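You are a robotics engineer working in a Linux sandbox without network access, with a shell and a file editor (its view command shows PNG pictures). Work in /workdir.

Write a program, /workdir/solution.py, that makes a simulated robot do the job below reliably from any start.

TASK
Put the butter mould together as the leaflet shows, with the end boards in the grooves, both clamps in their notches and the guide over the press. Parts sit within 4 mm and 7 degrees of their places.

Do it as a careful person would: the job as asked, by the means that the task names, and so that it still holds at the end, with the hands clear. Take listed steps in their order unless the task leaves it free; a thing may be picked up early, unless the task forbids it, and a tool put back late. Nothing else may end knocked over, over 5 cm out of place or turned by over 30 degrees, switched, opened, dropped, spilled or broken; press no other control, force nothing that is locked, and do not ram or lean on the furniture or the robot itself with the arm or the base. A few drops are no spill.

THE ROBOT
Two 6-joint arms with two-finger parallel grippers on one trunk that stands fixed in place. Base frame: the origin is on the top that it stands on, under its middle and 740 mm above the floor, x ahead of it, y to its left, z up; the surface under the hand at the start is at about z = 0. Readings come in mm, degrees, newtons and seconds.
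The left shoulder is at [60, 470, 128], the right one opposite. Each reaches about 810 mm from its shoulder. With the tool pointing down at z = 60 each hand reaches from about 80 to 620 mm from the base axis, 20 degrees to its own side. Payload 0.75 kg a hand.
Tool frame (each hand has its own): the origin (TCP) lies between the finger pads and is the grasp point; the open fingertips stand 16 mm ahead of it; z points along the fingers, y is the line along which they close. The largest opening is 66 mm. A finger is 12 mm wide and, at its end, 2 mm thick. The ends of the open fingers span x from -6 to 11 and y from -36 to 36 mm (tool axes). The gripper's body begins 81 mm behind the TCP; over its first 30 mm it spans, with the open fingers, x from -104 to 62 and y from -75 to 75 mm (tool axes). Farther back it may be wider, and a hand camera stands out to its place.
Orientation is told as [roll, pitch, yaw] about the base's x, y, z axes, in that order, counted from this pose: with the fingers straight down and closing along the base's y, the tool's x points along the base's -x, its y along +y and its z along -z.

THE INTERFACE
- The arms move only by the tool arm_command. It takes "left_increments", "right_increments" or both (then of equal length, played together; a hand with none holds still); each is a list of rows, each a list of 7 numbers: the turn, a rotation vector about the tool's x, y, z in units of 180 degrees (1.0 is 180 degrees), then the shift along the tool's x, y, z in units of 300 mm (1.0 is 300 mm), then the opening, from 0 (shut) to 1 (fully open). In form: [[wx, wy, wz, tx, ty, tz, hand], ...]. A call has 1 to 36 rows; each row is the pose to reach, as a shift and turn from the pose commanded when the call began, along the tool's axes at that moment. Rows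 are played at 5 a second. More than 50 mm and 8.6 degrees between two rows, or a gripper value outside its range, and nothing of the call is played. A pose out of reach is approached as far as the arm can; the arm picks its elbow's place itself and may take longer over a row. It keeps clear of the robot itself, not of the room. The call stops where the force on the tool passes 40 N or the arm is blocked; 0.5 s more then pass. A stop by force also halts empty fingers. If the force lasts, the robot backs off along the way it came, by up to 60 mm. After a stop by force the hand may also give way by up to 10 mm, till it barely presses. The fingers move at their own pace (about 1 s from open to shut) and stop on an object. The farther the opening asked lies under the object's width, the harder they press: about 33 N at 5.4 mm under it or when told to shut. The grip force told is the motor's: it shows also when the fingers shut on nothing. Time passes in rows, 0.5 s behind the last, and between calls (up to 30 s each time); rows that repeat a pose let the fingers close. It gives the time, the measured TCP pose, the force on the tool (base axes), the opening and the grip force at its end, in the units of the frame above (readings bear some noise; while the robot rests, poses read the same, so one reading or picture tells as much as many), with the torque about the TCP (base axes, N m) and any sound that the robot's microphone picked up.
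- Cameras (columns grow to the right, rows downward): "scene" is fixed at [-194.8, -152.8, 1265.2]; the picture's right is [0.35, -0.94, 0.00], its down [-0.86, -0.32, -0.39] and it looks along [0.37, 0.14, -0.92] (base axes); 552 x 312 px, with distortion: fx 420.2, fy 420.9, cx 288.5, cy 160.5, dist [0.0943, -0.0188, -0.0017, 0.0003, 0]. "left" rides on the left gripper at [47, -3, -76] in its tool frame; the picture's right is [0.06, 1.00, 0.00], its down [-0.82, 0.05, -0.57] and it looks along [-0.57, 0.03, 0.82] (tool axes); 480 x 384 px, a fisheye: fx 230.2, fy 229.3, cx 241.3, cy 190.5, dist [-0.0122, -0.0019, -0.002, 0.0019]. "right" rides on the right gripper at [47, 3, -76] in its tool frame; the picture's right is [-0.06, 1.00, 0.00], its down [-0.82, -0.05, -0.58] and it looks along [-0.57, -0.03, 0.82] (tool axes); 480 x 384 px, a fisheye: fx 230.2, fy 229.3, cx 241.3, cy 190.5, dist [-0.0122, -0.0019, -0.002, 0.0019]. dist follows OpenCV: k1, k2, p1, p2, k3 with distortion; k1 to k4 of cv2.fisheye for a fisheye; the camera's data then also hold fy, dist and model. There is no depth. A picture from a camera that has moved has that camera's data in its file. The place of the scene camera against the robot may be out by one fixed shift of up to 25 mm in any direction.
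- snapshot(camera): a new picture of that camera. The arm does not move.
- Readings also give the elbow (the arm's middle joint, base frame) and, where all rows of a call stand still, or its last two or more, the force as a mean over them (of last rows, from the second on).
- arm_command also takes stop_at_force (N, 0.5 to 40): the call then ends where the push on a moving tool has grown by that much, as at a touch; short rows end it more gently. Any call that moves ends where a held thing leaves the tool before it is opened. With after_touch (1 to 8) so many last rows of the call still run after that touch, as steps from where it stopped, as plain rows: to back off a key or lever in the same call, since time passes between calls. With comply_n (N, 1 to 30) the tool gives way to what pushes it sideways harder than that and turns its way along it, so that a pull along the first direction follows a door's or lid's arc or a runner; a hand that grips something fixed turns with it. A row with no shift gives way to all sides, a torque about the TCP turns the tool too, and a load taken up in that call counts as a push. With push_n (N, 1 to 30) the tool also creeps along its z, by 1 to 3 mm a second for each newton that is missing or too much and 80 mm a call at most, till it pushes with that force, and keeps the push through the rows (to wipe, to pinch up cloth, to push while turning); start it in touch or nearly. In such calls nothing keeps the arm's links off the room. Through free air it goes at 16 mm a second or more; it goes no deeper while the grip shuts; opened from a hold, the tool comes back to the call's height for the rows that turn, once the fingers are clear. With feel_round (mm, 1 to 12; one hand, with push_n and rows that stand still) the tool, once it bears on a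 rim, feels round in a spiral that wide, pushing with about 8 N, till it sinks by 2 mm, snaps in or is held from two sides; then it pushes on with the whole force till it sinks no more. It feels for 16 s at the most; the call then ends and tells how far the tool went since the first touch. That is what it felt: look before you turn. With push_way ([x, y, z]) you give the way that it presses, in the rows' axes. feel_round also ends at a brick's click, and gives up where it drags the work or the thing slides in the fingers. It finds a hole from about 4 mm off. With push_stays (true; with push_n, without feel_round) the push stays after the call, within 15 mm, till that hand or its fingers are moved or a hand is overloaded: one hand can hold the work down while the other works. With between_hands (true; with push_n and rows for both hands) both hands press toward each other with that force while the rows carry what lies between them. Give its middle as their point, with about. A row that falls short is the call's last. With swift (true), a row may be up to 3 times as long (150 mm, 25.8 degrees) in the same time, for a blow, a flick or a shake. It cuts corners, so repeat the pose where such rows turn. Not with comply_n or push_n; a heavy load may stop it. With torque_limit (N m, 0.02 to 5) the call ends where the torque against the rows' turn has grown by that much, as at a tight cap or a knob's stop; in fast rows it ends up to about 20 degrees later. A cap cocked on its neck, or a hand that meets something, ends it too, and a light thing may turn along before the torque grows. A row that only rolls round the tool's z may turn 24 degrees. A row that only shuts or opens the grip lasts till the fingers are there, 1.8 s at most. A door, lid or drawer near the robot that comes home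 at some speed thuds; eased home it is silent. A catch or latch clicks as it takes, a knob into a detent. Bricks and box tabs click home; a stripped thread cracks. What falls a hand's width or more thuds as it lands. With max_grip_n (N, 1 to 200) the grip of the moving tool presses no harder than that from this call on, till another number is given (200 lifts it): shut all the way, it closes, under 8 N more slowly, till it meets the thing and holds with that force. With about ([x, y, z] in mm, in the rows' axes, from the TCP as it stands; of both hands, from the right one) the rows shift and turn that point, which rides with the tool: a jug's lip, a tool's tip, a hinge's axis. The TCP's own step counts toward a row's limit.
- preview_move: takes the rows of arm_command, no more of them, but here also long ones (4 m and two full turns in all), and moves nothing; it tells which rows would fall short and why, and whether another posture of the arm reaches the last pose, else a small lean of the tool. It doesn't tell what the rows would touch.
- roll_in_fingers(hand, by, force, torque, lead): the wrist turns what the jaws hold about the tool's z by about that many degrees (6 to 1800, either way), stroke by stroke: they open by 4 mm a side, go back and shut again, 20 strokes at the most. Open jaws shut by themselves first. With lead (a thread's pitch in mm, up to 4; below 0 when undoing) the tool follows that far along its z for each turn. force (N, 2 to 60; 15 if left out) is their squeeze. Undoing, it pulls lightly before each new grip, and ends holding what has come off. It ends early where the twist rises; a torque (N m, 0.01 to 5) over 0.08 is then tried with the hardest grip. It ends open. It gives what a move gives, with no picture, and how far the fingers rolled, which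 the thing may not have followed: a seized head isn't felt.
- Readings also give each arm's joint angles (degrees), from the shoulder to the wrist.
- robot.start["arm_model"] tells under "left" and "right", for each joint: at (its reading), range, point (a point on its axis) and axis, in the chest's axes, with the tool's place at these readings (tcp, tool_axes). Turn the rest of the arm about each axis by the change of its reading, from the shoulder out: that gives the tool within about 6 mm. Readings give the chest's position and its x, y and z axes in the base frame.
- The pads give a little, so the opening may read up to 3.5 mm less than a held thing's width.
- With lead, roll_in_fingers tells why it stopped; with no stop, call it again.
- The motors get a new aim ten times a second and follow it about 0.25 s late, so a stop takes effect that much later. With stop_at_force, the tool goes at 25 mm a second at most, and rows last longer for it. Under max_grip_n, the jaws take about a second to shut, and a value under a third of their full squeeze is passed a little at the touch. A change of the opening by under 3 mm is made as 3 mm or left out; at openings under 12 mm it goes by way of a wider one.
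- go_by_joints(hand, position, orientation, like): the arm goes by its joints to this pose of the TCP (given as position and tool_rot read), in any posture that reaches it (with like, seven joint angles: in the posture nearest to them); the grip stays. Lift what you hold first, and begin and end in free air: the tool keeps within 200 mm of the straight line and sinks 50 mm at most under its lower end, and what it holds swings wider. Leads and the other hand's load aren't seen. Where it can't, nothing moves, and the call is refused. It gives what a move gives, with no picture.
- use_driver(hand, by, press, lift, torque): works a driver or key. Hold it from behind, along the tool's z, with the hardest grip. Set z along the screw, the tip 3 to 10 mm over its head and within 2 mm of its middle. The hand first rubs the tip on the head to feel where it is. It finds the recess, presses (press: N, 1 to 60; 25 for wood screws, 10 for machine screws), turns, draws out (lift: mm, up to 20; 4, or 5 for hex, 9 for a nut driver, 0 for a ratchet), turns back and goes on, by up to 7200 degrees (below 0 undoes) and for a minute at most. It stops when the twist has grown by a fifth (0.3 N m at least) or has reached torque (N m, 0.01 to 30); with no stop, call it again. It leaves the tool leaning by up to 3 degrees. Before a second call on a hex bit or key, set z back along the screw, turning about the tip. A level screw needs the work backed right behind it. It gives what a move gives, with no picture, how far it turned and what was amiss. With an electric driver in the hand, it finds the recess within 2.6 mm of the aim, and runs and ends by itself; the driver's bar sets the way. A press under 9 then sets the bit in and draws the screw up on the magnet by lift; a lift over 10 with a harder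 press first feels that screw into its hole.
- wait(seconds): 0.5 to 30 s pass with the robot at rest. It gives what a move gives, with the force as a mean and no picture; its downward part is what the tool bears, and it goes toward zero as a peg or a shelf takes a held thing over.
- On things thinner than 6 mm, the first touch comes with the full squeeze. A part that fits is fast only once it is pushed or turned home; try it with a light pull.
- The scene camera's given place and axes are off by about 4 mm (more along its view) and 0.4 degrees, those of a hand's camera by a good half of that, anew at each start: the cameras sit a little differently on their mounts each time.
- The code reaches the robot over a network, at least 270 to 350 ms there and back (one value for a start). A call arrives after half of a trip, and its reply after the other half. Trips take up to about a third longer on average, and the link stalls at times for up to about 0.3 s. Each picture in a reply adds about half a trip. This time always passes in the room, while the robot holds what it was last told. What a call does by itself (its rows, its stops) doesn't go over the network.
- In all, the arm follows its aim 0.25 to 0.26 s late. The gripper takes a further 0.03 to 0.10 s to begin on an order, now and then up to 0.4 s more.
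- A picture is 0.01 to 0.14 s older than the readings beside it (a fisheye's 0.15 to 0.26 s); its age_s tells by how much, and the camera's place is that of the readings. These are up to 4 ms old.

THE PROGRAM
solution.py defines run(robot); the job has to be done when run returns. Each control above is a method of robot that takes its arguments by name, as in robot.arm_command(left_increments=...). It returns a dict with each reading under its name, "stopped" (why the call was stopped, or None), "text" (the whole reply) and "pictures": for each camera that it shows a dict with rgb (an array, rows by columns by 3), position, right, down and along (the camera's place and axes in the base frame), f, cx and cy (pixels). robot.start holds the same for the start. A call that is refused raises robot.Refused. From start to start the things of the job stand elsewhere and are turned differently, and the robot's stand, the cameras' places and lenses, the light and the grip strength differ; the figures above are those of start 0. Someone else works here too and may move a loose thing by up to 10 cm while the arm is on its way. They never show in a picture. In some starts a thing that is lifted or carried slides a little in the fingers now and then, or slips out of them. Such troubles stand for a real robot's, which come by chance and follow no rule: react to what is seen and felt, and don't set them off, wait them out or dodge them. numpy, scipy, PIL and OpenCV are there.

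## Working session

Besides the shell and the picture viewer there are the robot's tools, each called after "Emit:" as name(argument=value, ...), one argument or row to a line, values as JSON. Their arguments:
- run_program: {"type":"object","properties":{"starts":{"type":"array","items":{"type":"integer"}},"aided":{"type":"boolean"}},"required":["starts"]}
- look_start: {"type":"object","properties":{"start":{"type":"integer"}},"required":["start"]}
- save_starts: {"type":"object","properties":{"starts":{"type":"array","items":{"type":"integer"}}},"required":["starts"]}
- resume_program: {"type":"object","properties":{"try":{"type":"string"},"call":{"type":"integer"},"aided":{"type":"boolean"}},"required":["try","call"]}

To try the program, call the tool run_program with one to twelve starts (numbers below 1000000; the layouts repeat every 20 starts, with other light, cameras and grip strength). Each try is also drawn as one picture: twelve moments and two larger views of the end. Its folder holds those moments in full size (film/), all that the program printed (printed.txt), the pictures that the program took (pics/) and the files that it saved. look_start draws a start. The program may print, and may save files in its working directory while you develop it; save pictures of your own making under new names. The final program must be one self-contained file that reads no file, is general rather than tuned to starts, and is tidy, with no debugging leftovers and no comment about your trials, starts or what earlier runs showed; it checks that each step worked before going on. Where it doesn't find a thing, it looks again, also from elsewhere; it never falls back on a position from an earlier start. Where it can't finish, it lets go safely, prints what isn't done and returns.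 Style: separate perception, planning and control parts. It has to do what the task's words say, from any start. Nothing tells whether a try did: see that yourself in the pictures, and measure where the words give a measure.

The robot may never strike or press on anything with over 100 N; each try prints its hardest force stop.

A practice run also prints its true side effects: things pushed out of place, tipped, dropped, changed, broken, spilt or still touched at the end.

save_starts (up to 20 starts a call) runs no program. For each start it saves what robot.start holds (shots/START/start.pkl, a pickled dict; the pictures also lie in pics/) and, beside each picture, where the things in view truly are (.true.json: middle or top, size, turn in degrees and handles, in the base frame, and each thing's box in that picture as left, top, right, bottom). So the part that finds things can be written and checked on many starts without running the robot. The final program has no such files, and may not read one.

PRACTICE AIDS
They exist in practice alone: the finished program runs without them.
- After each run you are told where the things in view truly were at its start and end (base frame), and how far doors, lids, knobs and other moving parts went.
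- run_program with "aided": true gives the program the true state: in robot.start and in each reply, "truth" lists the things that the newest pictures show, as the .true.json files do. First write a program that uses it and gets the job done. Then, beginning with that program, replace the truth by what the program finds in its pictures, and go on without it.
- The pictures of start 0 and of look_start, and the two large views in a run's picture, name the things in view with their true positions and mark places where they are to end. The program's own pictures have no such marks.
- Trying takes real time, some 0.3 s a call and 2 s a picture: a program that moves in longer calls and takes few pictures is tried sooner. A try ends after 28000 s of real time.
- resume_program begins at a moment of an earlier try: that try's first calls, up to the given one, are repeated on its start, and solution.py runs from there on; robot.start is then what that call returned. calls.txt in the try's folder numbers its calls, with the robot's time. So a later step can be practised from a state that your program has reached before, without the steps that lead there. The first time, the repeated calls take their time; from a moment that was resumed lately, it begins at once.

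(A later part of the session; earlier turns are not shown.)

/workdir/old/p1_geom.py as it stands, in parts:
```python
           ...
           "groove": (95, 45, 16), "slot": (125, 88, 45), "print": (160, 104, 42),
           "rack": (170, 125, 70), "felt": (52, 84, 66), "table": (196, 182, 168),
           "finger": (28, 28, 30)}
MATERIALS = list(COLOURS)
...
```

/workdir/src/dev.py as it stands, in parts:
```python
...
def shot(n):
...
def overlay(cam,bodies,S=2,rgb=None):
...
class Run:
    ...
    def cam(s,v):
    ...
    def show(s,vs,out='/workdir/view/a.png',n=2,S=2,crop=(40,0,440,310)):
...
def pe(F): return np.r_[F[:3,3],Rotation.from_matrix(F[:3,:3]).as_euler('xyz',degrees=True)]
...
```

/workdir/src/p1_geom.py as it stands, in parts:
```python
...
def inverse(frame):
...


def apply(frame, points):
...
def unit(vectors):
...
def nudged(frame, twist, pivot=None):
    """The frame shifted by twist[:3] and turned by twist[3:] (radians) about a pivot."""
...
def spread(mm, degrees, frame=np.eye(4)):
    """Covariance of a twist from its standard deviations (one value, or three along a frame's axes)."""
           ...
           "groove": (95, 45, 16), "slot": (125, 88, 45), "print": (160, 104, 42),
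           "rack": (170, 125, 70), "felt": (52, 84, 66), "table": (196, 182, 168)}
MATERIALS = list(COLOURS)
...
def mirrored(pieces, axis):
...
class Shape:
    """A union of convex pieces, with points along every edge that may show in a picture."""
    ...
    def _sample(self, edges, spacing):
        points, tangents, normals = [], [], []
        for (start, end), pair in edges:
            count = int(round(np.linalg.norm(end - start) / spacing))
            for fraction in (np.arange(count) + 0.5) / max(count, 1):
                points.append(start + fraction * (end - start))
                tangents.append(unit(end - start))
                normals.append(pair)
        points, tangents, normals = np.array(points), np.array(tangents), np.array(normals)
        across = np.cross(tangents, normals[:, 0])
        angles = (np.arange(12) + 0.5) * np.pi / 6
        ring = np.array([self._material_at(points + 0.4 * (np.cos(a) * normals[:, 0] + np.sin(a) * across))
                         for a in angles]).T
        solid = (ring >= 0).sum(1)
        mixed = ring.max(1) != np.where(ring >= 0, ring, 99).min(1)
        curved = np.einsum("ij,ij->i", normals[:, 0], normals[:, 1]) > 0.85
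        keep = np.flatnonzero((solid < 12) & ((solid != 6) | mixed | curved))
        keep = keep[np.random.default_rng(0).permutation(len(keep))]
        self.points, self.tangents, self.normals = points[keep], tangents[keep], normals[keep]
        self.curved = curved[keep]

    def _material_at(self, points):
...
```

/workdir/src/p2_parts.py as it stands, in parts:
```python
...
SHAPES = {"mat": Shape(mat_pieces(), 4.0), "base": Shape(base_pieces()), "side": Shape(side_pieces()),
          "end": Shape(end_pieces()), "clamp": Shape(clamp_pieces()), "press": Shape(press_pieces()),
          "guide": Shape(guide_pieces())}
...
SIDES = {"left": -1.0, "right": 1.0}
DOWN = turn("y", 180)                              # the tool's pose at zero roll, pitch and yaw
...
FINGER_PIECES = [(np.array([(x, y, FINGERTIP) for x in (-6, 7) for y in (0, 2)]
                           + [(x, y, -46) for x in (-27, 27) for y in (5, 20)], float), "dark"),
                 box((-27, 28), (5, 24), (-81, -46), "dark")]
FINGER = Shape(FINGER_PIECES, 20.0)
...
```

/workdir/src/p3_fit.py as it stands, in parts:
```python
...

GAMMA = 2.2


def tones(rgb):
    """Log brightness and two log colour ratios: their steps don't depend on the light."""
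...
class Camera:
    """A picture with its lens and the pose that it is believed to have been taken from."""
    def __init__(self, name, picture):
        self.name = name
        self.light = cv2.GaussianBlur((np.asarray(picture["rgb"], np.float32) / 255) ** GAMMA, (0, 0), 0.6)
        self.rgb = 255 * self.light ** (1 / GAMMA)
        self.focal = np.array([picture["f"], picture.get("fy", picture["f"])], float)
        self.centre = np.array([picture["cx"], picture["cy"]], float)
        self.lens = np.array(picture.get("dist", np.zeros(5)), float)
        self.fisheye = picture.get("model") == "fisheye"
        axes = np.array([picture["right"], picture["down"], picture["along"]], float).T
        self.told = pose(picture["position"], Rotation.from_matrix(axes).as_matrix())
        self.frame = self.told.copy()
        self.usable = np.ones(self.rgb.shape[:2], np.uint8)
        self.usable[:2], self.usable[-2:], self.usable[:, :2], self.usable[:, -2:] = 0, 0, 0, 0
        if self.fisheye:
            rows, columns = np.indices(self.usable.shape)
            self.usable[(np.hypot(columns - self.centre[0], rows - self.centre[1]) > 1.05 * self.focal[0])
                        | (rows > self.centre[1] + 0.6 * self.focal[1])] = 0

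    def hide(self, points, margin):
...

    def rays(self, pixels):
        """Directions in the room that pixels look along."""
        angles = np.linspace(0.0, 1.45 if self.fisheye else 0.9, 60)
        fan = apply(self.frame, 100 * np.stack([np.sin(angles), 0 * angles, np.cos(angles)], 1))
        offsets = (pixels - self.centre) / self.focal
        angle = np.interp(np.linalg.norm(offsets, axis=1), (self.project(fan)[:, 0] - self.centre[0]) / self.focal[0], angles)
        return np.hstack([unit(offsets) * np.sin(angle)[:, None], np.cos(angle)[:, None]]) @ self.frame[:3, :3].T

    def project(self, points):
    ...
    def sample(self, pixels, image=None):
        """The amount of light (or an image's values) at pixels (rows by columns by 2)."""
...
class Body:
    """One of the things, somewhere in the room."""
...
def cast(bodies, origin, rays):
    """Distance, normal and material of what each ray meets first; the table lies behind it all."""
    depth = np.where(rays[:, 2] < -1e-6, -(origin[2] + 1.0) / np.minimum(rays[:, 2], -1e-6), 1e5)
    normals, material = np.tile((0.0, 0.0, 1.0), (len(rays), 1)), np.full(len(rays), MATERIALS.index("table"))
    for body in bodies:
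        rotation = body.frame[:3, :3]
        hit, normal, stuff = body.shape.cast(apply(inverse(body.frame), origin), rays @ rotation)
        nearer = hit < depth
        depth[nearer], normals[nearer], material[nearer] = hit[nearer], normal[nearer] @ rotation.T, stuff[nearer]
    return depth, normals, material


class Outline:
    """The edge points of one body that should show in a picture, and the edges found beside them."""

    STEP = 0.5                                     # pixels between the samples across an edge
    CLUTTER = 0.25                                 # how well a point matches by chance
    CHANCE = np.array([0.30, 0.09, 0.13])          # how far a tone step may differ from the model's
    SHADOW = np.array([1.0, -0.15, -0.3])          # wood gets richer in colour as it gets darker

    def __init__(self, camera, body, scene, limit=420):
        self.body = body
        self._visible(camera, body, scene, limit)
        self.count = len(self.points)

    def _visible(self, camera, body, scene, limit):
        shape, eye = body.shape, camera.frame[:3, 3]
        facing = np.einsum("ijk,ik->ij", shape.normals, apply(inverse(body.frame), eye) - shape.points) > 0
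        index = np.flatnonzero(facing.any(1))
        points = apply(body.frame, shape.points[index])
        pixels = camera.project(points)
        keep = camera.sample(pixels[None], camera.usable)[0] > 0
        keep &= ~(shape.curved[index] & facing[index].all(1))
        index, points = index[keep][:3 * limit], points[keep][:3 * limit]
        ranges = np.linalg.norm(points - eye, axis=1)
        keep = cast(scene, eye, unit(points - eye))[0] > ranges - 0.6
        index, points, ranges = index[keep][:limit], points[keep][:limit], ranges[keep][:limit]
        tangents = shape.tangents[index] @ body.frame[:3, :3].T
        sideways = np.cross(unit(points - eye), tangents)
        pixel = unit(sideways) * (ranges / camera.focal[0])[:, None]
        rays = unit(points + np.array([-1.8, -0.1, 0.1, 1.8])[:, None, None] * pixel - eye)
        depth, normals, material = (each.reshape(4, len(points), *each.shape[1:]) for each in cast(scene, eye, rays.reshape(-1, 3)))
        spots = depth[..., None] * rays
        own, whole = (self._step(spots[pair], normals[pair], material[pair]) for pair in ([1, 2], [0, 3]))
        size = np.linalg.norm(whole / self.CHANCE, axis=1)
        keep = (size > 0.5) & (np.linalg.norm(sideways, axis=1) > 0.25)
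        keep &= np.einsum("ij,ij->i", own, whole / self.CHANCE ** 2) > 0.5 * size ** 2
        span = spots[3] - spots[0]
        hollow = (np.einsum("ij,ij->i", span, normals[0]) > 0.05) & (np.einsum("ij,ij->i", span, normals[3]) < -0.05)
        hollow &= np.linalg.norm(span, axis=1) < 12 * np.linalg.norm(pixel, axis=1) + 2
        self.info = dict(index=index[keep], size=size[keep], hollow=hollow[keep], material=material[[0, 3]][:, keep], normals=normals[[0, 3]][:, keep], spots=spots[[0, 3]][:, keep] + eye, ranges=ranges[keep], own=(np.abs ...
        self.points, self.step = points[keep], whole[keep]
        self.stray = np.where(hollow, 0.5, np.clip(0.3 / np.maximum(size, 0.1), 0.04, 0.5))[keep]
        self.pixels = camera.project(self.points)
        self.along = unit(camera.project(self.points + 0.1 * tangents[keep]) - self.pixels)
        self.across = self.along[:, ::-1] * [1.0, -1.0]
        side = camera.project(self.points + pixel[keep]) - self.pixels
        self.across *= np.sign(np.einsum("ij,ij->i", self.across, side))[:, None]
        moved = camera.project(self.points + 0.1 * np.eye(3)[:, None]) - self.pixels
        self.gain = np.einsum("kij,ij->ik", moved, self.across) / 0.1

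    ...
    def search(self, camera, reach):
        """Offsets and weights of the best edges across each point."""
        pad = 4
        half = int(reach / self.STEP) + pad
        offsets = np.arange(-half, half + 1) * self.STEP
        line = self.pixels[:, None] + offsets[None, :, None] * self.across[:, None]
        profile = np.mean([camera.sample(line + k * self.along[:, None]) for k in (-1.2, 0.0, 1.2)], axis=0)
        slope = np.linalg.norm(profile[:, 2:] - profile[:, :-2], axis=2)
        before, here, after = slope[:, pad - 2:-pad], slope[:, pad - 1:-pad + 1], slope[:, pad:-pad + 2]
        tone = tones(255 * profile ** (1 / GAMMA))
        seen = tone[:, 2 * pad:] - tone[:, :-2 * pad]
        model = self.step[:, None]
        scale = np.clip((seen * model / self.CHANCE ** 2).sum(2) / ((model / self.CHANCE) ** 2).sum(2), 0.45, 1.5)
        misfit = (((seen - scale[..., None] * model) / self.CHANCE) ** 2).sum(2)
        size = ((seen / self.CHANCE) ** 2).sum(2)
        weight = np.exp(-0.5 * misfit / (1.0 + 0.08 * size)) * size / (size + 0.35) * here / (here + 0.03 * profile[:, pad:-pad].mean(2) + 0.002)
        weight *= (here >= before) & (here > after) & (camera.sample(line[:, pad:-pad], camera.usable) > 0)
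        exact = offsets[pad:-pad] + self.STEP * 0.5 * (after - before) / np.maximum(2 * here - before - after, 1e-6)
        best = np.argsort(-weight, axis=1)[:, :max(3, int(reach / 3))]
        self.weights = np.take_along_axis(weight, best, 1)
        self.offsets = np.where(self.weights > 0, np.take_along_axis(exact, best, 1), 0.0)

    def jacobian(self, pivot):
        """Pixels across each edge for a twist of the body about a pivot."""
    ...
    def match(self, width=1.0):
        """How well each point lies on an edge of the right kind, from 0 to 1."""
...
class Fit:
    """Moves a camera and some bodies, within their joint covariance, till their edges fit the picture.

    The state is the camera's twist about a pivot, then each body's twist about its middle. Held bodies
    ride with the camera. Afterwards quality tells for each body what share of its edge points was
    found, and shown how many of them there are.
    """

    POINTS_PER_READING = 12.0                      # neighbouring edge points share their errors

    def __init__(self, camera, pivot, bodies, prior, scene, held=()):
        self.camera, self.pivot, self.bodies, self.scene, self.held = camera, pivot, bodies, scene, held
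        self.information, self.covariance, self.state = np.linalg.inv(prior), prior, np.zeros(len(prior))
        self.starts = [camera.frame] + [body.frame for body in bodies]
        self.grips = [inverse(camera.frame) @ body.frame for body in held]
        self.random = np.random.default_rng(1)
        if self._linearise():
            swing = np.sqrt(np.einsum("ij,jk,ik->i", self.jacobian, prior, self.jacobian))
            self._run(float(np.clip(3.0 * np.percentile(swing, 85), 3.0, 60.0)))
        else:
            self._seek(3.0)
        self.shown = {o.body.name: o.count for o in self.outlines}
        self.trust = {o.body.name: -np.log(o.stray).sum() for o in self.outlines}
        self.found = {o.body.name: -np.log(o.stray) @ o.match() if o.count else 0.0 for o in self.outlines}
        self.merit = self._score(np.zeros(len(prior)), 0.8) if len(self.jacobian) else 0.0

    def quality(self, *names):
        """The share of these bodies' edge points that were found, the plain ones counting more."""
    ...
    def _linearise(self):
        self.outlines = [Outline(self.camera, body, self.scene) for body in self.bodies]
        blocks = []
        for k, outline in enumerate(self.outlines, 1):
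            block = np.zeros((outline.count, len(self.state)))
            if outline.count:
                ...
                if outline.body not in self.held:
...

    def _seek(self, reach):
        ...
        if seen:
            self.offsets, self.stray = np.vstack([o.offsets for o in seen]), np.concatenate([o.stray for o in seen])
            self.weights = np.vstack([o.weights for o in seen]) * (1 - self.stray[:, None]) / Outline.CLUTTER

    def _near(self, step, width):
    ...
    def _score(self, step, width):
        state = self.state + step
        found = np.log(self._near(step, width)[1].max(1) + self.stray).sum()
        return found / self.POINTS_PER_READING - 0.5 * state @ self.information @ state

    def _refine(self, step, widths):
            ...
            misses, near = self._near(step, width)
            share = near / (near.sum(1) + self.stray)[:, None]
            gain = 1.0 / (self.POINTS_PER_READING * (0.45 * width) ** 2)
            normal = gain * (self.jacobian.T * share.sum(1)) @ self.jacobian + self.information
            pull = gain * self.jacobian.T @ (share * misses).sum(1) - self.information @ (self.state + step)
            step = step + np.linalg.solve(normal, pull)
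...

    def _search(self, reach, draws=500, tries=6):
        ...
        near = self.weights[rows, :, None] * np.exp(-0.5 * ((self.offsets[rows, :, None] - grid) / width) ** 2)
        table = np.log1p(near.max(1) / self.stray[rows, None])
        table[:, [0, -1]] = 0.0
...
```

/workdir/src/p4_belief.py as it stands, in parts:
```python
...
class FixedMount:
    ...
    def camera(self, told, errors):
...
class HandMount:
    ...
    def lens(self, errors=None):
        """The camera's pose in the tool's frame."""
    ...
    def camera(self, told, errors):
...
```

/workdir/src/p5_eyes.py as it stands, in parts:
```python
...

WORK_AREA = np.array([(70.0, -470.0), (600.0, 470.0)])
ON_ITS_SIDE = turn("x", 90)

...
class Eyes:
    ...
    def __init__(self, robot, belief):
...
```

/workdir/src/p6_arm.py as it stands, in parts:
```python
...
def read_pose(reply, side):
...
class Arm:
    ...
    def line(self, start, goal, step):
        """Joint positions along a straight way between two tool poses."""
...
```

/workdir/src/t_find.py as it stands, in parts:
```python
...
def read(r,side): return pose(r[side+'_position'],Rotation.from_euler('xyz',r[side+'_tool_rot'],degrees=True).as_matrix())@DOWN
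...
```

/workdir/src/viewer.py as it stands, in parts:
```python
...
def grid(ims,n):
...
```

View /workdir/view/a.png

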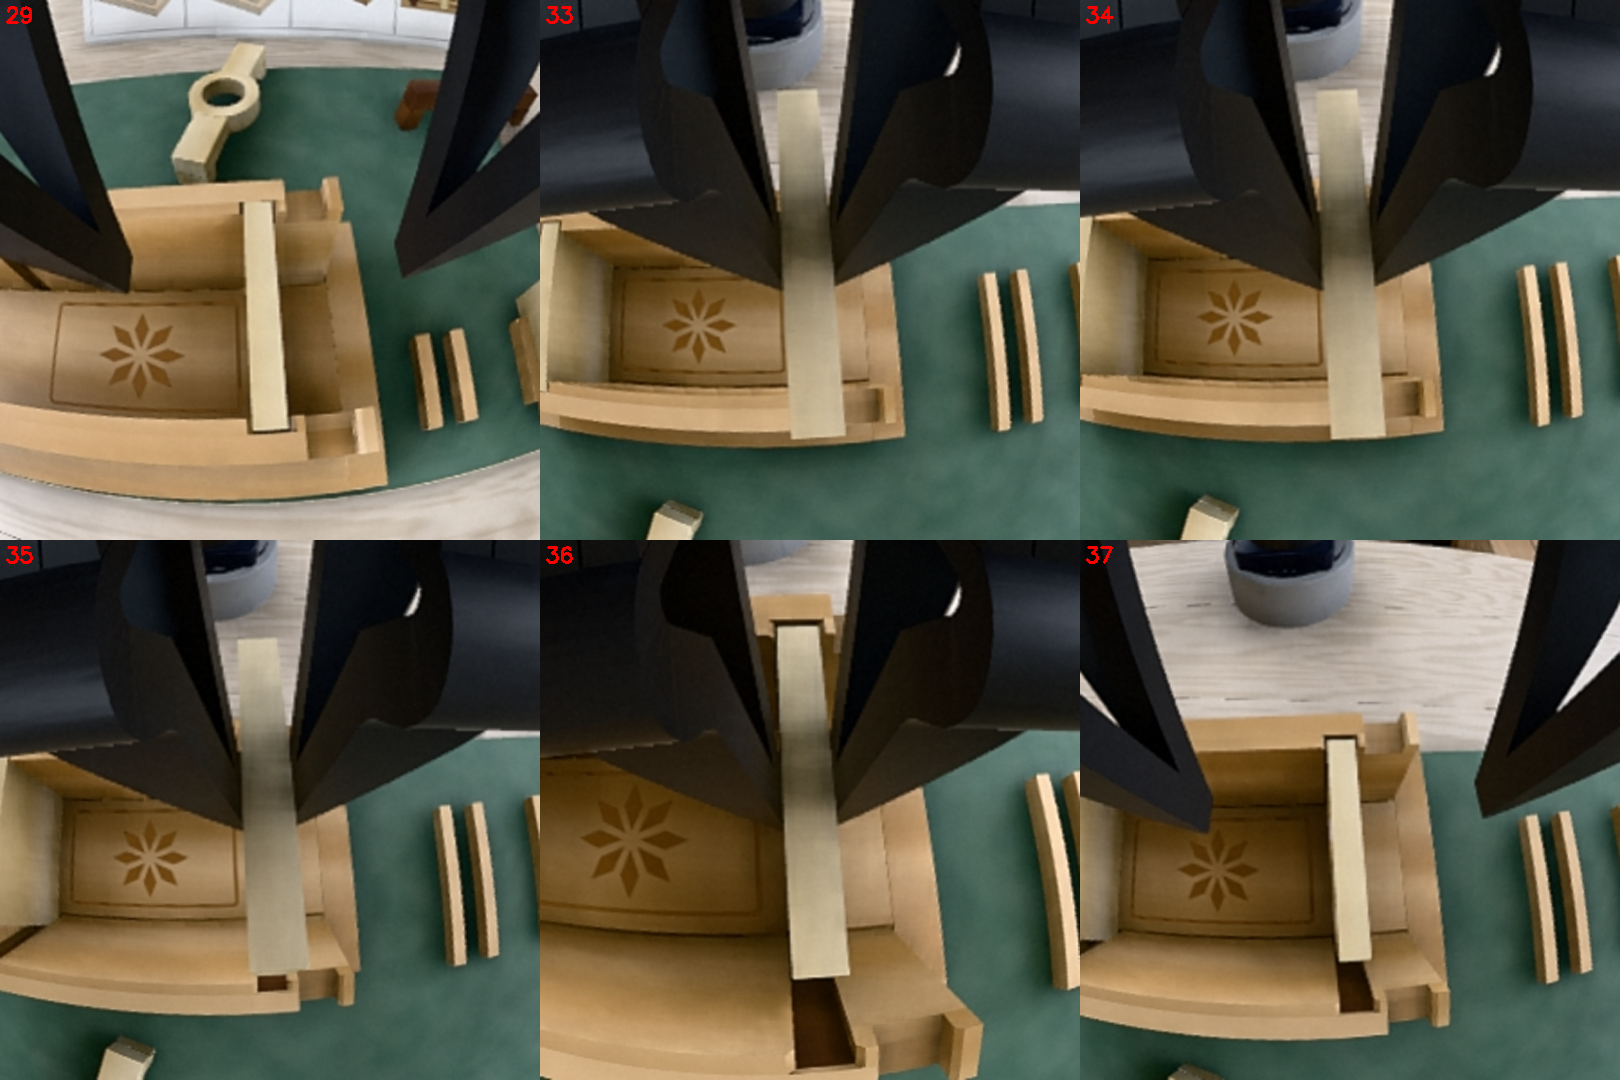

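```bash
cd /workdir; export OMP_NUM_THREADS=1
cat > /tmp/a.py <<'E'
exec(open('/workdir/src/dev.py').read())
r=Run('009_start4'); r.views=pickle.load(open('view/009_start4.views','rb'))
r.show([23,25,32,37,39,50],n=3,crop=(100,0,380,300))
for v in (23,25,32,37,39,50):
    c=r.cam(v); m=r.B.mounts['right']; print(v,pe(inverse(m.lens()@r.B.held['right'][1])@inverse(DOWN)),m.errors[12:15])
E
python3 /tmp/a.py
```

```text
23 [-0.89  3.01 59.77 -0.9  -5.75 -0.1 ] [-1.24 -1.05 -1.93]
25 [ 2.67  3.68 59.81 -0.47 -5.59 -0.02] [-1.93 -3.68 -4.39]
32 [ -5.2    1.13  59.98  -0.29 -17.86  -0.  ] [ 0.78 -2.02 -4.74]
37 [-2.69 -0.03 42.78  0.47 -6.11  0.01] [ 1.79 -2.3  -2.81]
39 [-2.84 -0.08 42.62  0.48 -6.06 -0.05] [ 1.84 -2.09 -2.91]
50 [ -5.59  -0.46  43.89   0.8  -18.98  -0.37] [ 1.89 -1.77 -3.2 ]
```

View /workdir/view/a.png

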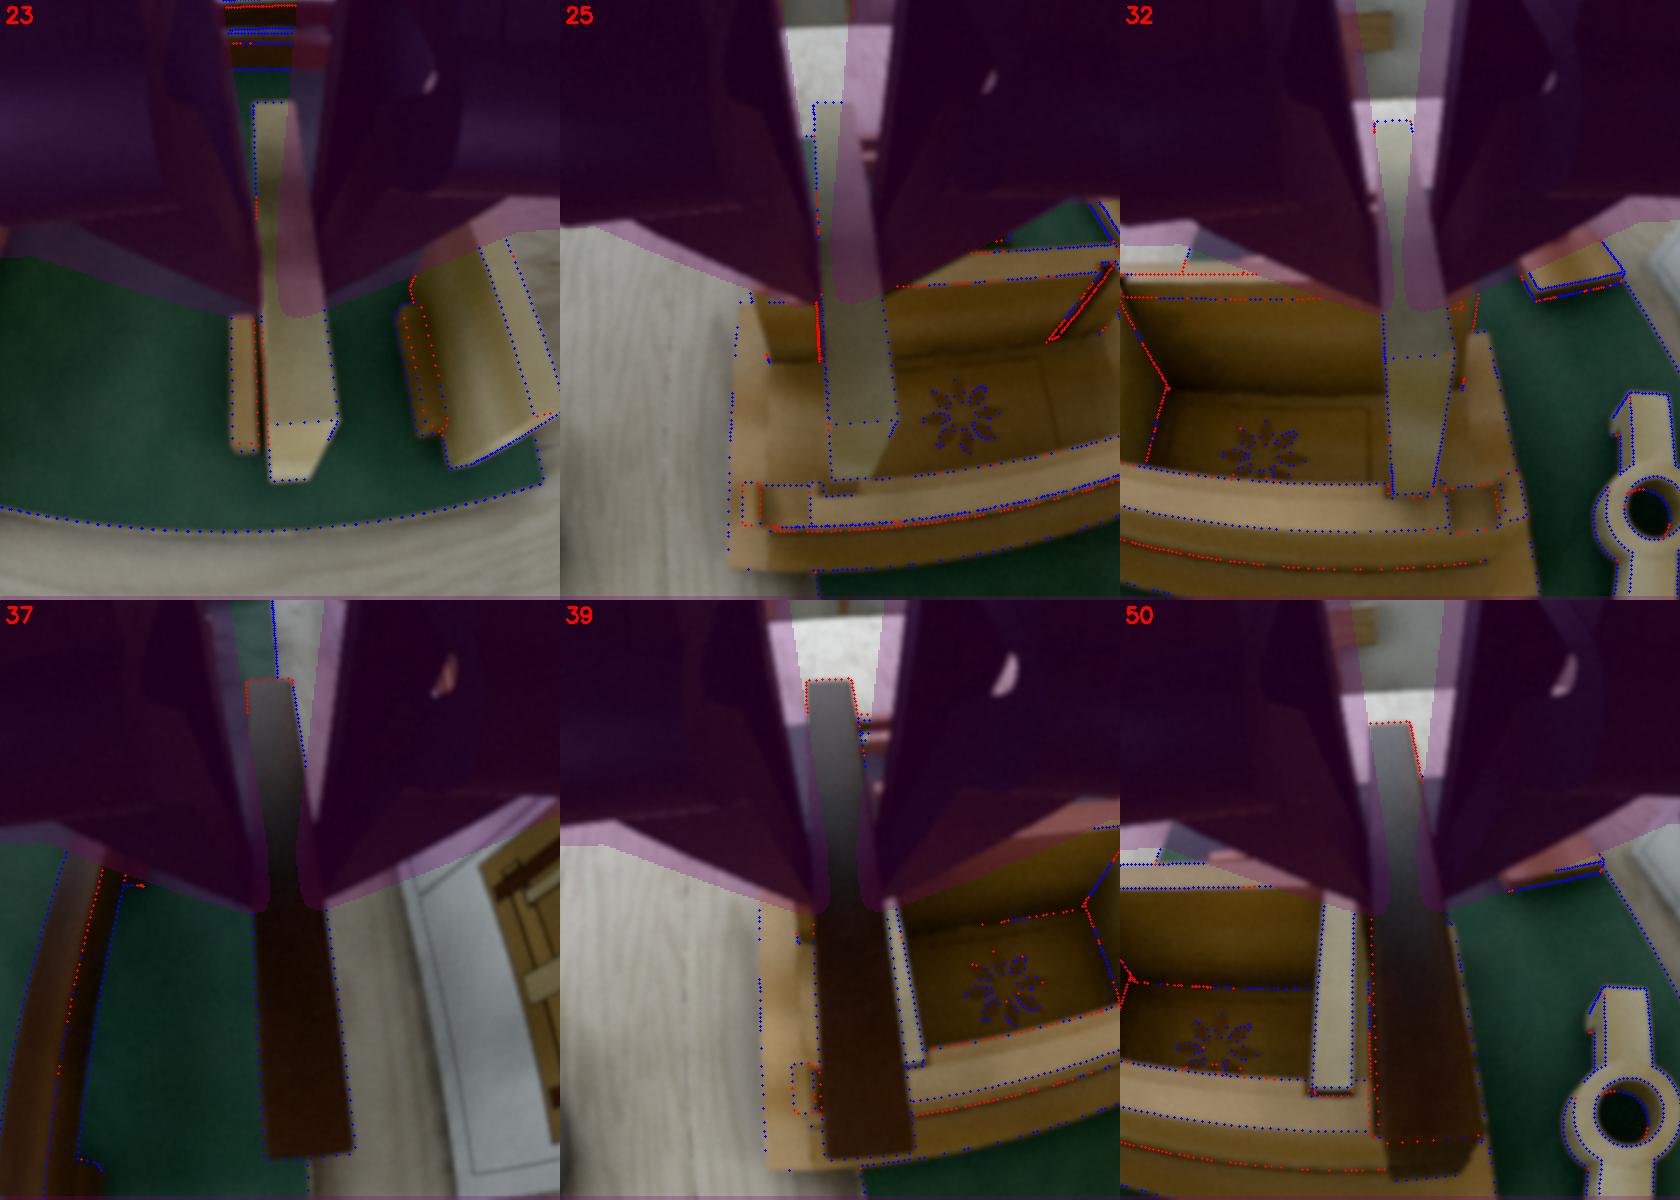

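```bash
cd /workdir; export OMP_NUM_THREADS=1; cp -r src old/src_mid; python3 - <<'E'
import re
def sub(f,a,b,c=1):
    s=open(f).read(); assert s.count(a)>=1,(f,a); open(f,'w').write(s.replace(a,b) if c==0 else s.replace(a,b,c))
g='src/p1_geom.py'
sub(g,'''"rack": (170, 125, 70), "felt": (52, 84, 66), "table": (196, 182, 168)}''','''"rack": (170, 125, 70), "felt": (52, 84, 66), "table": (196, 182, 168),
           "finger": (25, 25, 30), "unknown": (196, 182, 168)}''')
sub(g,'''        points, tangents, normals = [], [], []
        for (start, end), pair in edges:''','''        points, tangents, normals, numbers = [], [], [], []
        for number, ((start, end), pair) in enumerate(edges):''')
sub(g,'''                normals.append(pair)
''','''                normals.append(pair)
                numbers.append(number)
''')
sub(g,'''        self.curved = curved[keep]
''','''        self.curved, self.edge, self.spacing = curved[keep], np.array(numbers)[keep], spacing
''')
f='src/p3_fit.py'
sub(f,'''        self.usable = np.ones(self.rgb.shape[:2], np.uint8)
        self.usable[:2], self.usable[-2:], self.usable[:, :2], self.usable[:, -2:] = 0, 0, 0, 0
        if self.fisheye:
            rows, columns = np.indices(self.usable.shape)
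            self.usable[(np.hypot(columns - self.centre[0], rows - self.centre[1]) > 1.05 * self.focal[0])
                        | (rows > self.centre[1] + 0.6 * self.focal[1])] = 0
''','''        self.field = np.zeros(self.rgb.shape[:2], np.uint8)
        self.field[2:-2, 2:-2] = 1
        if self.fisheye:
            rows, columns = np.indices(self.field.shape)
            self.field[(np.hypot(columns - self.centre[0], rows - self.centre[1]) > 1.05 * self.focal[0])
                       | (rows > self.centre[1] + 0.6 * self.focal[1])] = 0
        self.usable = self.field.copy()            # the part of the field that no finger covers
        self.jaws = (np.eye(4), 0.0)               # the camera's pose in the tool's frame, and the opening
''')
sub(f,'''    def rays(self, pixels):''','''    def between_fingers(self, points):
        """Which of the points lie between the fingers' faces, where the camera always sees them."""
        lens, opening = self.jaws
        return np.abs(apply(lens @ inverse(self.frame), points)[:, 1]) < opening / 2 + 1.6

    def rays(self, pixels):''')
sub(f,'''    normals, material = np.tile((0.0, 0.0, 1.0), (len(rays), 1)), np.full(len(rays), MATERIALS.index("table"))
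''','''    spots = (origin + depth[:, None] * rays)[:, :2]
    known = ((spots > WORK_AREA[0]) & (spots < WORK_AREA[1])).all(1)
    normals, material = np.tile((0.0, 0.0, 1.0), (len(rays), 1)), np.where(known, MATERIALS.index("table"), UNKNOWN)
''')
sub(f,'''GAMMA = 2.2
''','''GAMMA = 2.2
WORK_AREA = np.array([(70.0, -470.0), (600.0, 470.0)])
UNKNOWN = MATERIALS.index("unknown")
''')
sub('src/p5_eyes.py','''WORK_AREA = np.array([(70.0, -470.0), (600.0, 470.0)])
''','')
sub(f,'''    def __init__(self, camera, body, scene, limit=420):
        self.body = body
        self._visible(camera, body, scene, limit)
        self.count = len(self.points)

    def _visible(self, camera, body, scene, limit):
        shape, eye = body.shape, camera.frame[:3, 3]
        facing = np.einsum("ijk,ik->ij", shape.normals, apply(inverse(body.frame), eye) - shape.points) > 0
        index = np.flatnonzero(facing.any(1))
        points = apply(body.frame, shape.points[index])
        pixels = camera.project(points)
        keep = camera.sample(pixels[None], camera.usable)[0] > 0
        keep &= ~(shape.curved[index] & facing[index].all(1))
        index, points = index[keep][:3 * limit], points[keep][:3 * limit]
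        ranges = np.linalg.norm(points - eye, axis=1)
        keep = cast(scene, eye, unit(points - eye))[0] > ranges - 0.6
        index, points, ranges = index[keep][:limit], points[keep][:limit], ranges[keep][:limit]
        tangents = shape.tangents[index] @ body.frame[:3, :3].T
''','''    def __init__(self, camera, body, scene, limit=420, held=False):
        self.body, self.field = body, camera.field if held else camera.usable
        index = self._visible(camera, scene, limit, held)
        self._expect(camera, scene, index)
        self.count = len(self.points)

    def _visible(self, camera, scene, limit, held):
        """The numbers of the shape's edge points that the camera sees."""
        shape, frame, eye = self.body.shape, self.body.frame, camera.frame[:3, 3]
        facing = np.einsum("ijk,ik->ij", shape.normals, apply(inverse(frame), eye) - shape.points) > 0
        index = np.flatnonzero(facing.any(1) & ~(shape.curved & facing.all(1)))
        points = apply(frame, shape.points[index])
        pixels = camera.project(points)[None]
        keep = camera.sample(pixels, camera.usable)[0] > 0
        if held:
            keep |= camera.between_fingers(points) & (camera.sample(pixels, camera.field)[0] > 0)
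        index, points = index[keep][:3 * limit], points[keep][:3 * limit]
        return index[cast(scene, eye, unit(points - eye))[0] > np.linalg.norm(points - eye, axis=1) - 0.6][:limit]

    def _expect(self, camera, scene, index):
        """Keep the points at which the tone should change; note by how much, and how surely."""
        shape, frame, eye = self.body.shape, self.body.frame, camera.frame[:3, 3]
        points, tangents = apply(frame, shape.points[index]), shape.tangents[index] @ frame[:3, :3].T
        ranges = np.linalg.norm(points - eye, axis=1)
''')
sub(f,'''        size = np.linalg.norm(whole / self.CHANCE, axis=1)
        keep = (size > 0.5) & (np.linalg.norm(sideways, axis=1) > 0.25)
        keep &= np.einsum("ij,ij->i", own, whole / self.CHANCE ** 2) > 0.5 * size ** 2
''','''        size, pixels = np.linalg.norm(whole / self.CHANCE, axis=1), camera.project(points)
        beside_finger = camera.sample(pixels[None], camera.usable)[0] == 0 if len(points) else np.zeros(0, bool)
        vague = (material[1:3] == UNKNOWN).any(0) | (beside_finger & (np.abs(depth[1] - depth[2]) > 5))
        keep = vague | ((size > 0.5) & (np.einsum("ij,ij->i", own, whole / self.CHANCE ** 2) > 0.5 * size ** 2))
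        keep &= np.linalg.norm(sideways, axis=1) > 0.25
''')
sub(f,'''        self.points, self.step = points[keep], whole[keep]
        self.stray = np.where(hollow, 0.5, np.clip(0.3 / np.maximum(size, 0.1), 0.04, 0.5))[keep]
        self.pixels = camera.project(self.points)
        self.along = unit(camera.project(self.points + 0.1 * tangents[keep]) - self.pixels)
''','''        self.points, self.pixels, self.step, self.vague = points[keep], pixels[keep], whole[keep], vague[keep]
        self.stray = np.where(vague, 0.2, np.where(hollow, 0.5, np.clip(0.3 / np.maximum(size, 0.1), 0.04, 0.5)))[keep]
        along = (camera.project(self.points + 0.1 * tangents[keep]) - self.pixels) / 0.1
        edge, pitch = shape.edge[index[keep]], np.linalg.norm(along, axis=1) * shape.spacing / self.READING
        self.worth = np.maximum(np.minimum(pitch, np.sqrt(pitch / np.bincount(edge)[edge])), self.LEAST_WORTH)
        self.along = unit(along)
''')
sub(f,'''    CLUTTER = 0.25 ''','''    READING = 25.0                                 # pixels of an edge that are worth one reading
    LEAST_WORTH = 1 / 12                           # neighbouring edge points share their errors
    CLUTTER = 0.25 ''')
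sub(f,'''        weight = np.exp(-0.5 * misfit / (1.0 + 0.08 * size)) * size / (size + 0.35) * here / (here + 0.03 * profile[:, pad:-pad].mean(2) + 0.002)
        weight *= (here >= before) & (here > after) & (camera.sample(line[:, pad:-pad], camera.usable) > 0)
''','''        weight = np.where(self.vague[:, None], 0.6 * size / (size + 1.0),
                          np.exp(-0.5 * misfit / (1.0 + 0.08 * size)) * size / (size + 0.35))
        weight *= here / (here + 0.03 * profile[:, pad:-pad].mean(2) + 0.002)
        weight *= (here >= before) & (here > after) & (camera.sample(line[:, pad:-pad], self.field) > 0)
''')
sub(f,'''/ ((model / self.CHANCE) ** 2).sum(2), 0.45, 1.5)''','''/ (((model / self.CHANCE) ** 2).sum(2) + 1e-9), 0.45, 1.5)''')
sub(f,'''    POINTS_PER_READING = 12.0                      # neighbouring edge points share their errors

''','')
sub(f,'''Outline(self.camera, body, self.scene) for body''','''Outline(self.camera, body, self.scene, held=body in self.held) for body''')
sub(f,'''            self.weights = np.vstack([o.weights''','''            self.worth = np.concatenate([o.worth for o in seen])
            self.weights = np.vstack([o.weights''')
sub(f,'''        found = np.log(self._near(step, width)[1].max(1) + self.stray).sum()
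        return found / self.POINTS_PER_READING - 0.5''','''        return self.worth @ np.log(self._near(step, width)[1].max(1) + self.stray) - 0.5''')
sub(f,'''            share = near / (near.sum(1) + self.stray)[:, None]
            gain = 1.0 / (self.POINTS_PER_READING * (0.45 * width) ** 2)
            normal = gain * (self.jacobian.T * share.sum(1)) @ self.jacobian + self.information
            pull = gain * self.jacobian.T''','''            share = near * (self.worth / (near.sum(1) + self.stray) / (0.45 * width) ** 2)[:, None]
            normal = (self.jacobian.T * share.sum(1)) @ self.jacobian + self.information
            pull = self.jacobian.T''')
sub(f,'''        table = np.log1p(near.max(1) / self.stray[rows, None])''','''        table = np.log1p(near.max(1) / self.stray[rows, None]) * self.worth[rows, None]''')
sub(f,'''self.trust = {o.body.name: -np.log(o.stray).sum() for''','''self.trust = {o.body.name: -np.log(o.stray) @ o.worth for''')
sub(f,'''-np.log(o.stray) @ o.match() if''','''-np.log(o.stray) @ (o.worth * o.match()) if''')
p='src/p2_parts.py'
sub(p,'''for y in (5, 20)], float), "dark"),''','''for y in (5, 20)], float), "finger"),''')
sub(p,'''(-81, -46), "dark")]''','''(-81, -46), "finger")]''')
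E
cat > /tmp/a.py <<'E'
exec(open('/workdir/src/dev.py').read())
from scipy.optimize import least_squares
def mk(p):
    a=[(p[0],p[2],16),(p[1],p[3],16),(p[0],p[2]+2,16),(p[1],p[4],16),(p[5],p[6],-30),(p[5],16,-30),(21,4,-30),(p[7],p[8],-30)]
    return Shape(mirrored([(np.array(a,float)+(0,32.95,0),'finger')],1),1.0)
p=np.array([-6,7,0,0,2,-21.6,3.7,21.8,15.4])
cams=[]
for n in range(20):
    s,T=shot(n)
    for k in SIDES:
        c=Camera(k,s['pictures'][k]); c.nom=inverse(read_pose(s,k))@c.told; cams.append(c)
SHAPES['fingers']=mk(p); ims=[]; out=[]
for c in cams:
    c.frame=c.nom; b=Body('fingers',np.eye(4)); f=Fit(c,c.nom[:3,3],[b],block_diag(spread(1.8,.25),spread(.02,.005)),[b]); out.append(np.r_[f.state[:3],np.degrees(f.state[3:6]),f.quality('fingers')])
    if len(ims)<4: ims.append(overlay(c,[b],2)[200:650,60:900][::-1,::-1])
out=np.array(out); print(out[:12]); print(out[0::2].mean(0),out[0::2].std(0)); print(out[1::2].mean(0),out[1::2].std(0))
cv2.imwrite('view/a.png',grid(ims,2))
E
python3 /tmp/a.py
```

```text
[[-1.54  1.41  2.68  0.02 -0.23 -0.23  0.27]
 [ 0.09 -1.03  2.12 -0.43 -0.1  -0.16  0.37]
 [-2.18 -0.33  4.14  0.06  0.07 -0.1   0.35]
 [-0.3  -3.12  0.43 -0.12  0.13  0.12  0.28]
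 [ 0.51  0.02  1.14  0.37 -0.46 -0.03  0.41]
 [ 0.69  0.02  4.45  0.13 -0.04 -0.11  0.43]
 [ 1.15 -3.99 -1.61 -0.05  0.14  0.14  0.31]
 [-0.7   1.41  2.91 -0.18  0.16 -0.07  0.41]
 [-2.22 -1.09  0.78  0.02 -0.09 -0.26  0.26]
 [ 0.2   1.09  4.3  -0.12  0.25 -0.21  0.37]
 [-0.42 -0.74  2.97 -0.41  0.03  0.17  0.3 ]
 [-5.01  2.09  1.77  0.34 -0.29 -0.18  0.34]]
[-1.31 -0.03  2.17 -0.05  0.   -0.07  0.33] [1.72 1.7  2.11 0.22 0.2  0.15 0.04]
[-0.77  0.46  1.94 -0.04  0.03 -0.02  0.35] [1.82 1.56 2.44 0.26 0.19 0.16 0.04]
```

View /workdir/view/a.png

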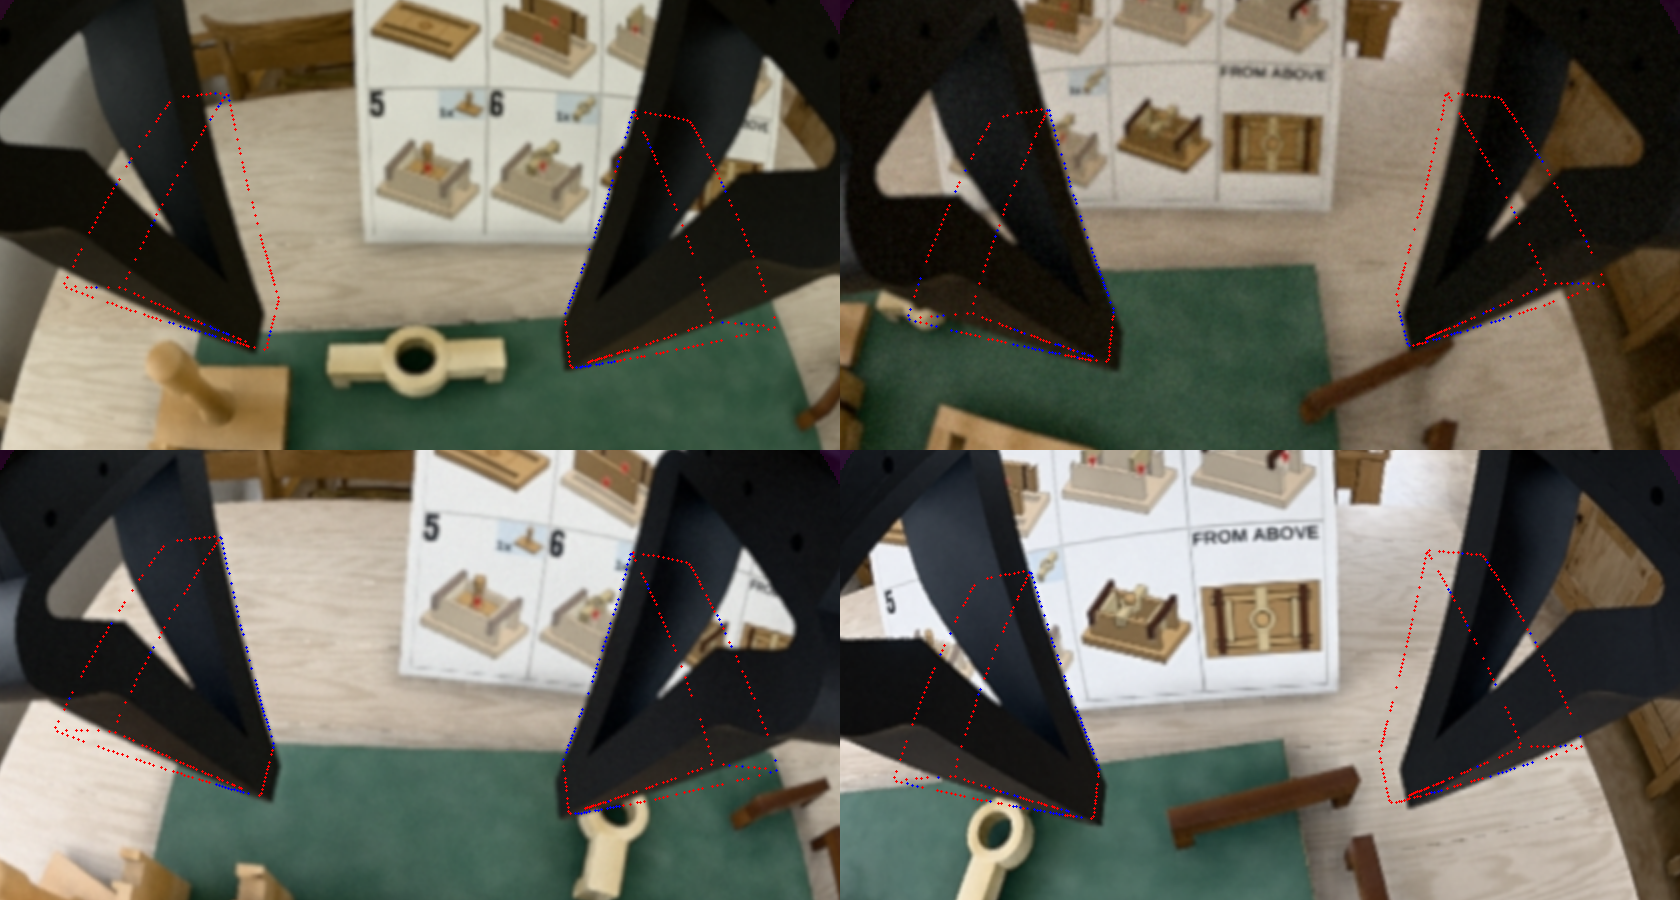

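```bash
cd /workdir; export OMP_NUM_THREADS=1; cat > /tmp/a.py <<'E'
exec(open('/workdir/src/dev.py').read())
from scipy.optimize import least_squares
cams=[]
for n in range(20):
    s,T=shot(n)
    for k in SIDES:
        c=Camera(k,s['pictures'][k]); c.nom=inverse(read_pose(s,k))@c.told; c.w=s[k+'_grip_width']; c.g=np.log(c.rgb.max(2)+8).astype(np.float32); c.d=np.zeros(6); cams.append(c)
print([c.w for c in cams][:10])
def verts(p):
    return np.array([(p[0],p[1],-24),(p[2],p[3],p[4]),(p[5],p[6],p[4]),(p[5],p[6]+2,p[4]),(p[7],p[8],-14)])
p0=np.array([-19,4.5,-5,0,16,8,0,16,12.]); ps=np.array([3,2,2,.7,.7,2,.7,3,3.])
p=p0.copy()
def pts(p,sg):
    V=verts(p); out=[]
    for a,b in((0,1),(1,2),(3,4)):
        f=np.linspace(.12,.88,10 if a!=1 else 5)[:,None]; P=V[a]+f*(V[b]-V[a]); out.append(np.c_[P,np.tile(unit(V[b]-V[a]),(len(f),1))])
    o=np.vstack(out); o[:,1]+=32.95; return o*[1,sg,1,1,sg,1]
def proj(c,p,d):
    c.frame=nudged(c.nom,d); o=np.vstack([pts(p,1),pts(p,-1)]); a=c.project(o[:,:3]); t=unit(c.project(o[:,:3]+.1*o[:,3:])-a); n=t[:,::-1]*[1,-1]; n[25:]*=-1; return a,n
for reach in (14,10,6,4,3,2):
    for c in cams:
        a,n=proj(c,p,c.d); off=np.arange(-reach,reach+.01,.25)
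        L=lambda k:c.sample(a[:,None]+(off+k)[None,:,None]*n[:,None]).sum(2)
        if not hasattr(c,'sg'): pass
        G=np.log(L(2)+.01)-np.log(L(-2)+.01); sg=1 if np.median(G.max(1))>np.median((-G).max(1)) else -1
        dark=np.exp(-L(-2.5*sg)/.05); S=sg*(L(.5)-L(-.5))/(L(2*sg)+.02)*np.clip(sg*G,0,1.5)*dark
        j=S.argmax(1); c.m=a+off[j][:,None]*n; c.n=n; c.k=np.clip(S.max(1)/.15,0,1); c.s=sg
    def res(x):
        r=[(x[:9]-p0)/ps]
        for i,c in enumerate(cams):
            d=x[9+6*i:15+6*i]; a,_=proj(c,x[:9],d); e=((a-c.m)*c.n).sum(1)*c.k/(reach/5+.2); r+= [np.sign(e)*np.sqrt(2*np.log1p(e*e/2))*.5,d/np.r_[[1.6]*3,[.004]*3]]
        return np.concatenate(r)
    J=np.zeros((9+56*40,249),bool); J[:,:9]=1
    for i in range(40): J[9+56*i:9+56*i+56,9+6*i:15+6*i]=1
    x=least_squares(res,np.r_[p,np.concatenate([c.d for c in cams])],jac_sparsity=J,x_scale=np.r_[np.ones(9),np.tile([1,1,1,.003,.003,.003],40)],max_nfev=15).x; p=x[:9]
    for i,c in enumerate(cams): c.d=x[9+6*i:15+6*i]
    D=np.array([c.d for c in cams])*[1,1,1,57.3,57.3,57.3]; e=np.array([((proj(c,p,c.d)[0]-c.m)*c.n).sum(1) for c in cams])
    print(reach,p,D.mean(0),D.std(0),np.median(np.abs(e)),set(c.s for c in cams))
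print(np.median(e,0))
ims=[]
for c in cams[:4]:
    im=cv2.resize(c.rgb[...,::-1].astype(np.uint8),None,fx=2,fy=2,interpolation=cv2.INTER_CUBIC)
    for q in proj(c,p,c.d)[0]: cv2.circle(im,(int(q[0]*2+1),int(q[1]*2+1)),1,(0,0,255),-1)
    ims.append(im[200:650,60:900][::-1,::-1])
cv2.imwrite('view/a.png',grid(ims,2))
E
python3 /tmp/a.py
```

```text
[65.9, 65.9, 66.0, 66.0, 66.0, 66.0, 66.0, 66.0, 66.0, 66.0]
14 [-17.61   4.88  -2.95   0.62  15.91   8.1   -0.61  14.48  11.93] [-0.03  0.5   0.03 -0.01 -0.   -0.02] [1.54 1.31 0.83 0.04 0.04 0.04] 1.118803389830008 {1}
10 [-16.76   4.48  -1.77   0.04  16.06   8.04  -0.44  14.43  11.08] [-0.06  0.54  0.   -0.01 -0.   -0.03] [1.7  1.41 1.14 0.05 0.05 0.04] 0.8948170957600832 {1}
6 [-16.26   4.13  -1.39  -0.14  16.02   7.96  -0.39  14.68  11.49] [-0.07  0.52  0.01 -0.01 -0.   -0.03] [1.83 1.46 1.58 0.05 0.05 0.05] 0.6234828116583664 {1}
4 [-15.61   3.75  -1.31  -0.24  15.96   8.01  -0.42  14.71  13.08] [-0.07  0.5   0.02 -0.01 -0.   -0.02] [1.85 1.49 1.89 0.06 0.05 0.06] 0.4586373281300287 {1}
3 [-15.29   3.57  -1.2   -0.33  15.96   8.3   -0.4   14.92  13.22] [-0.08  0.48  0.02 -0.02 -0.   -0.01] [1.91 1.49 2.05 0.07 0.05 0.07] 0.3351054695193548 {1}
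2 [-15.07   3.44  -1.04  -0.39  15.93   8.51  -0.38  14.84  13.88] [-0.09  0.49  0.02 -0.02 -0.   -0.01] [1.99 1.49 2.13 0.07 0.05 0.09] 0.24348336623354253 {1}
[ 0.02  0.1   0.11  0.13  0.03  0.05 -0.06  0.02 -0.01  0.03  0.05 -0.07 -0.12 -0.09 -0.02  0.32  0.2   0.1   0.01 -0.08 -0.02  0.02 -0.03 -0.05  0.11 -0.09  0.06 -0.08 -0.12 -0.02  0.03  0.04 -0.01  0.02  0.1  -0.05
 -0.01  0.17  0.22 -0.04  0.    0.   -0.16 -0.13 -0.1  -0.04 -0.    0.03 -0.02 -0.02]
```

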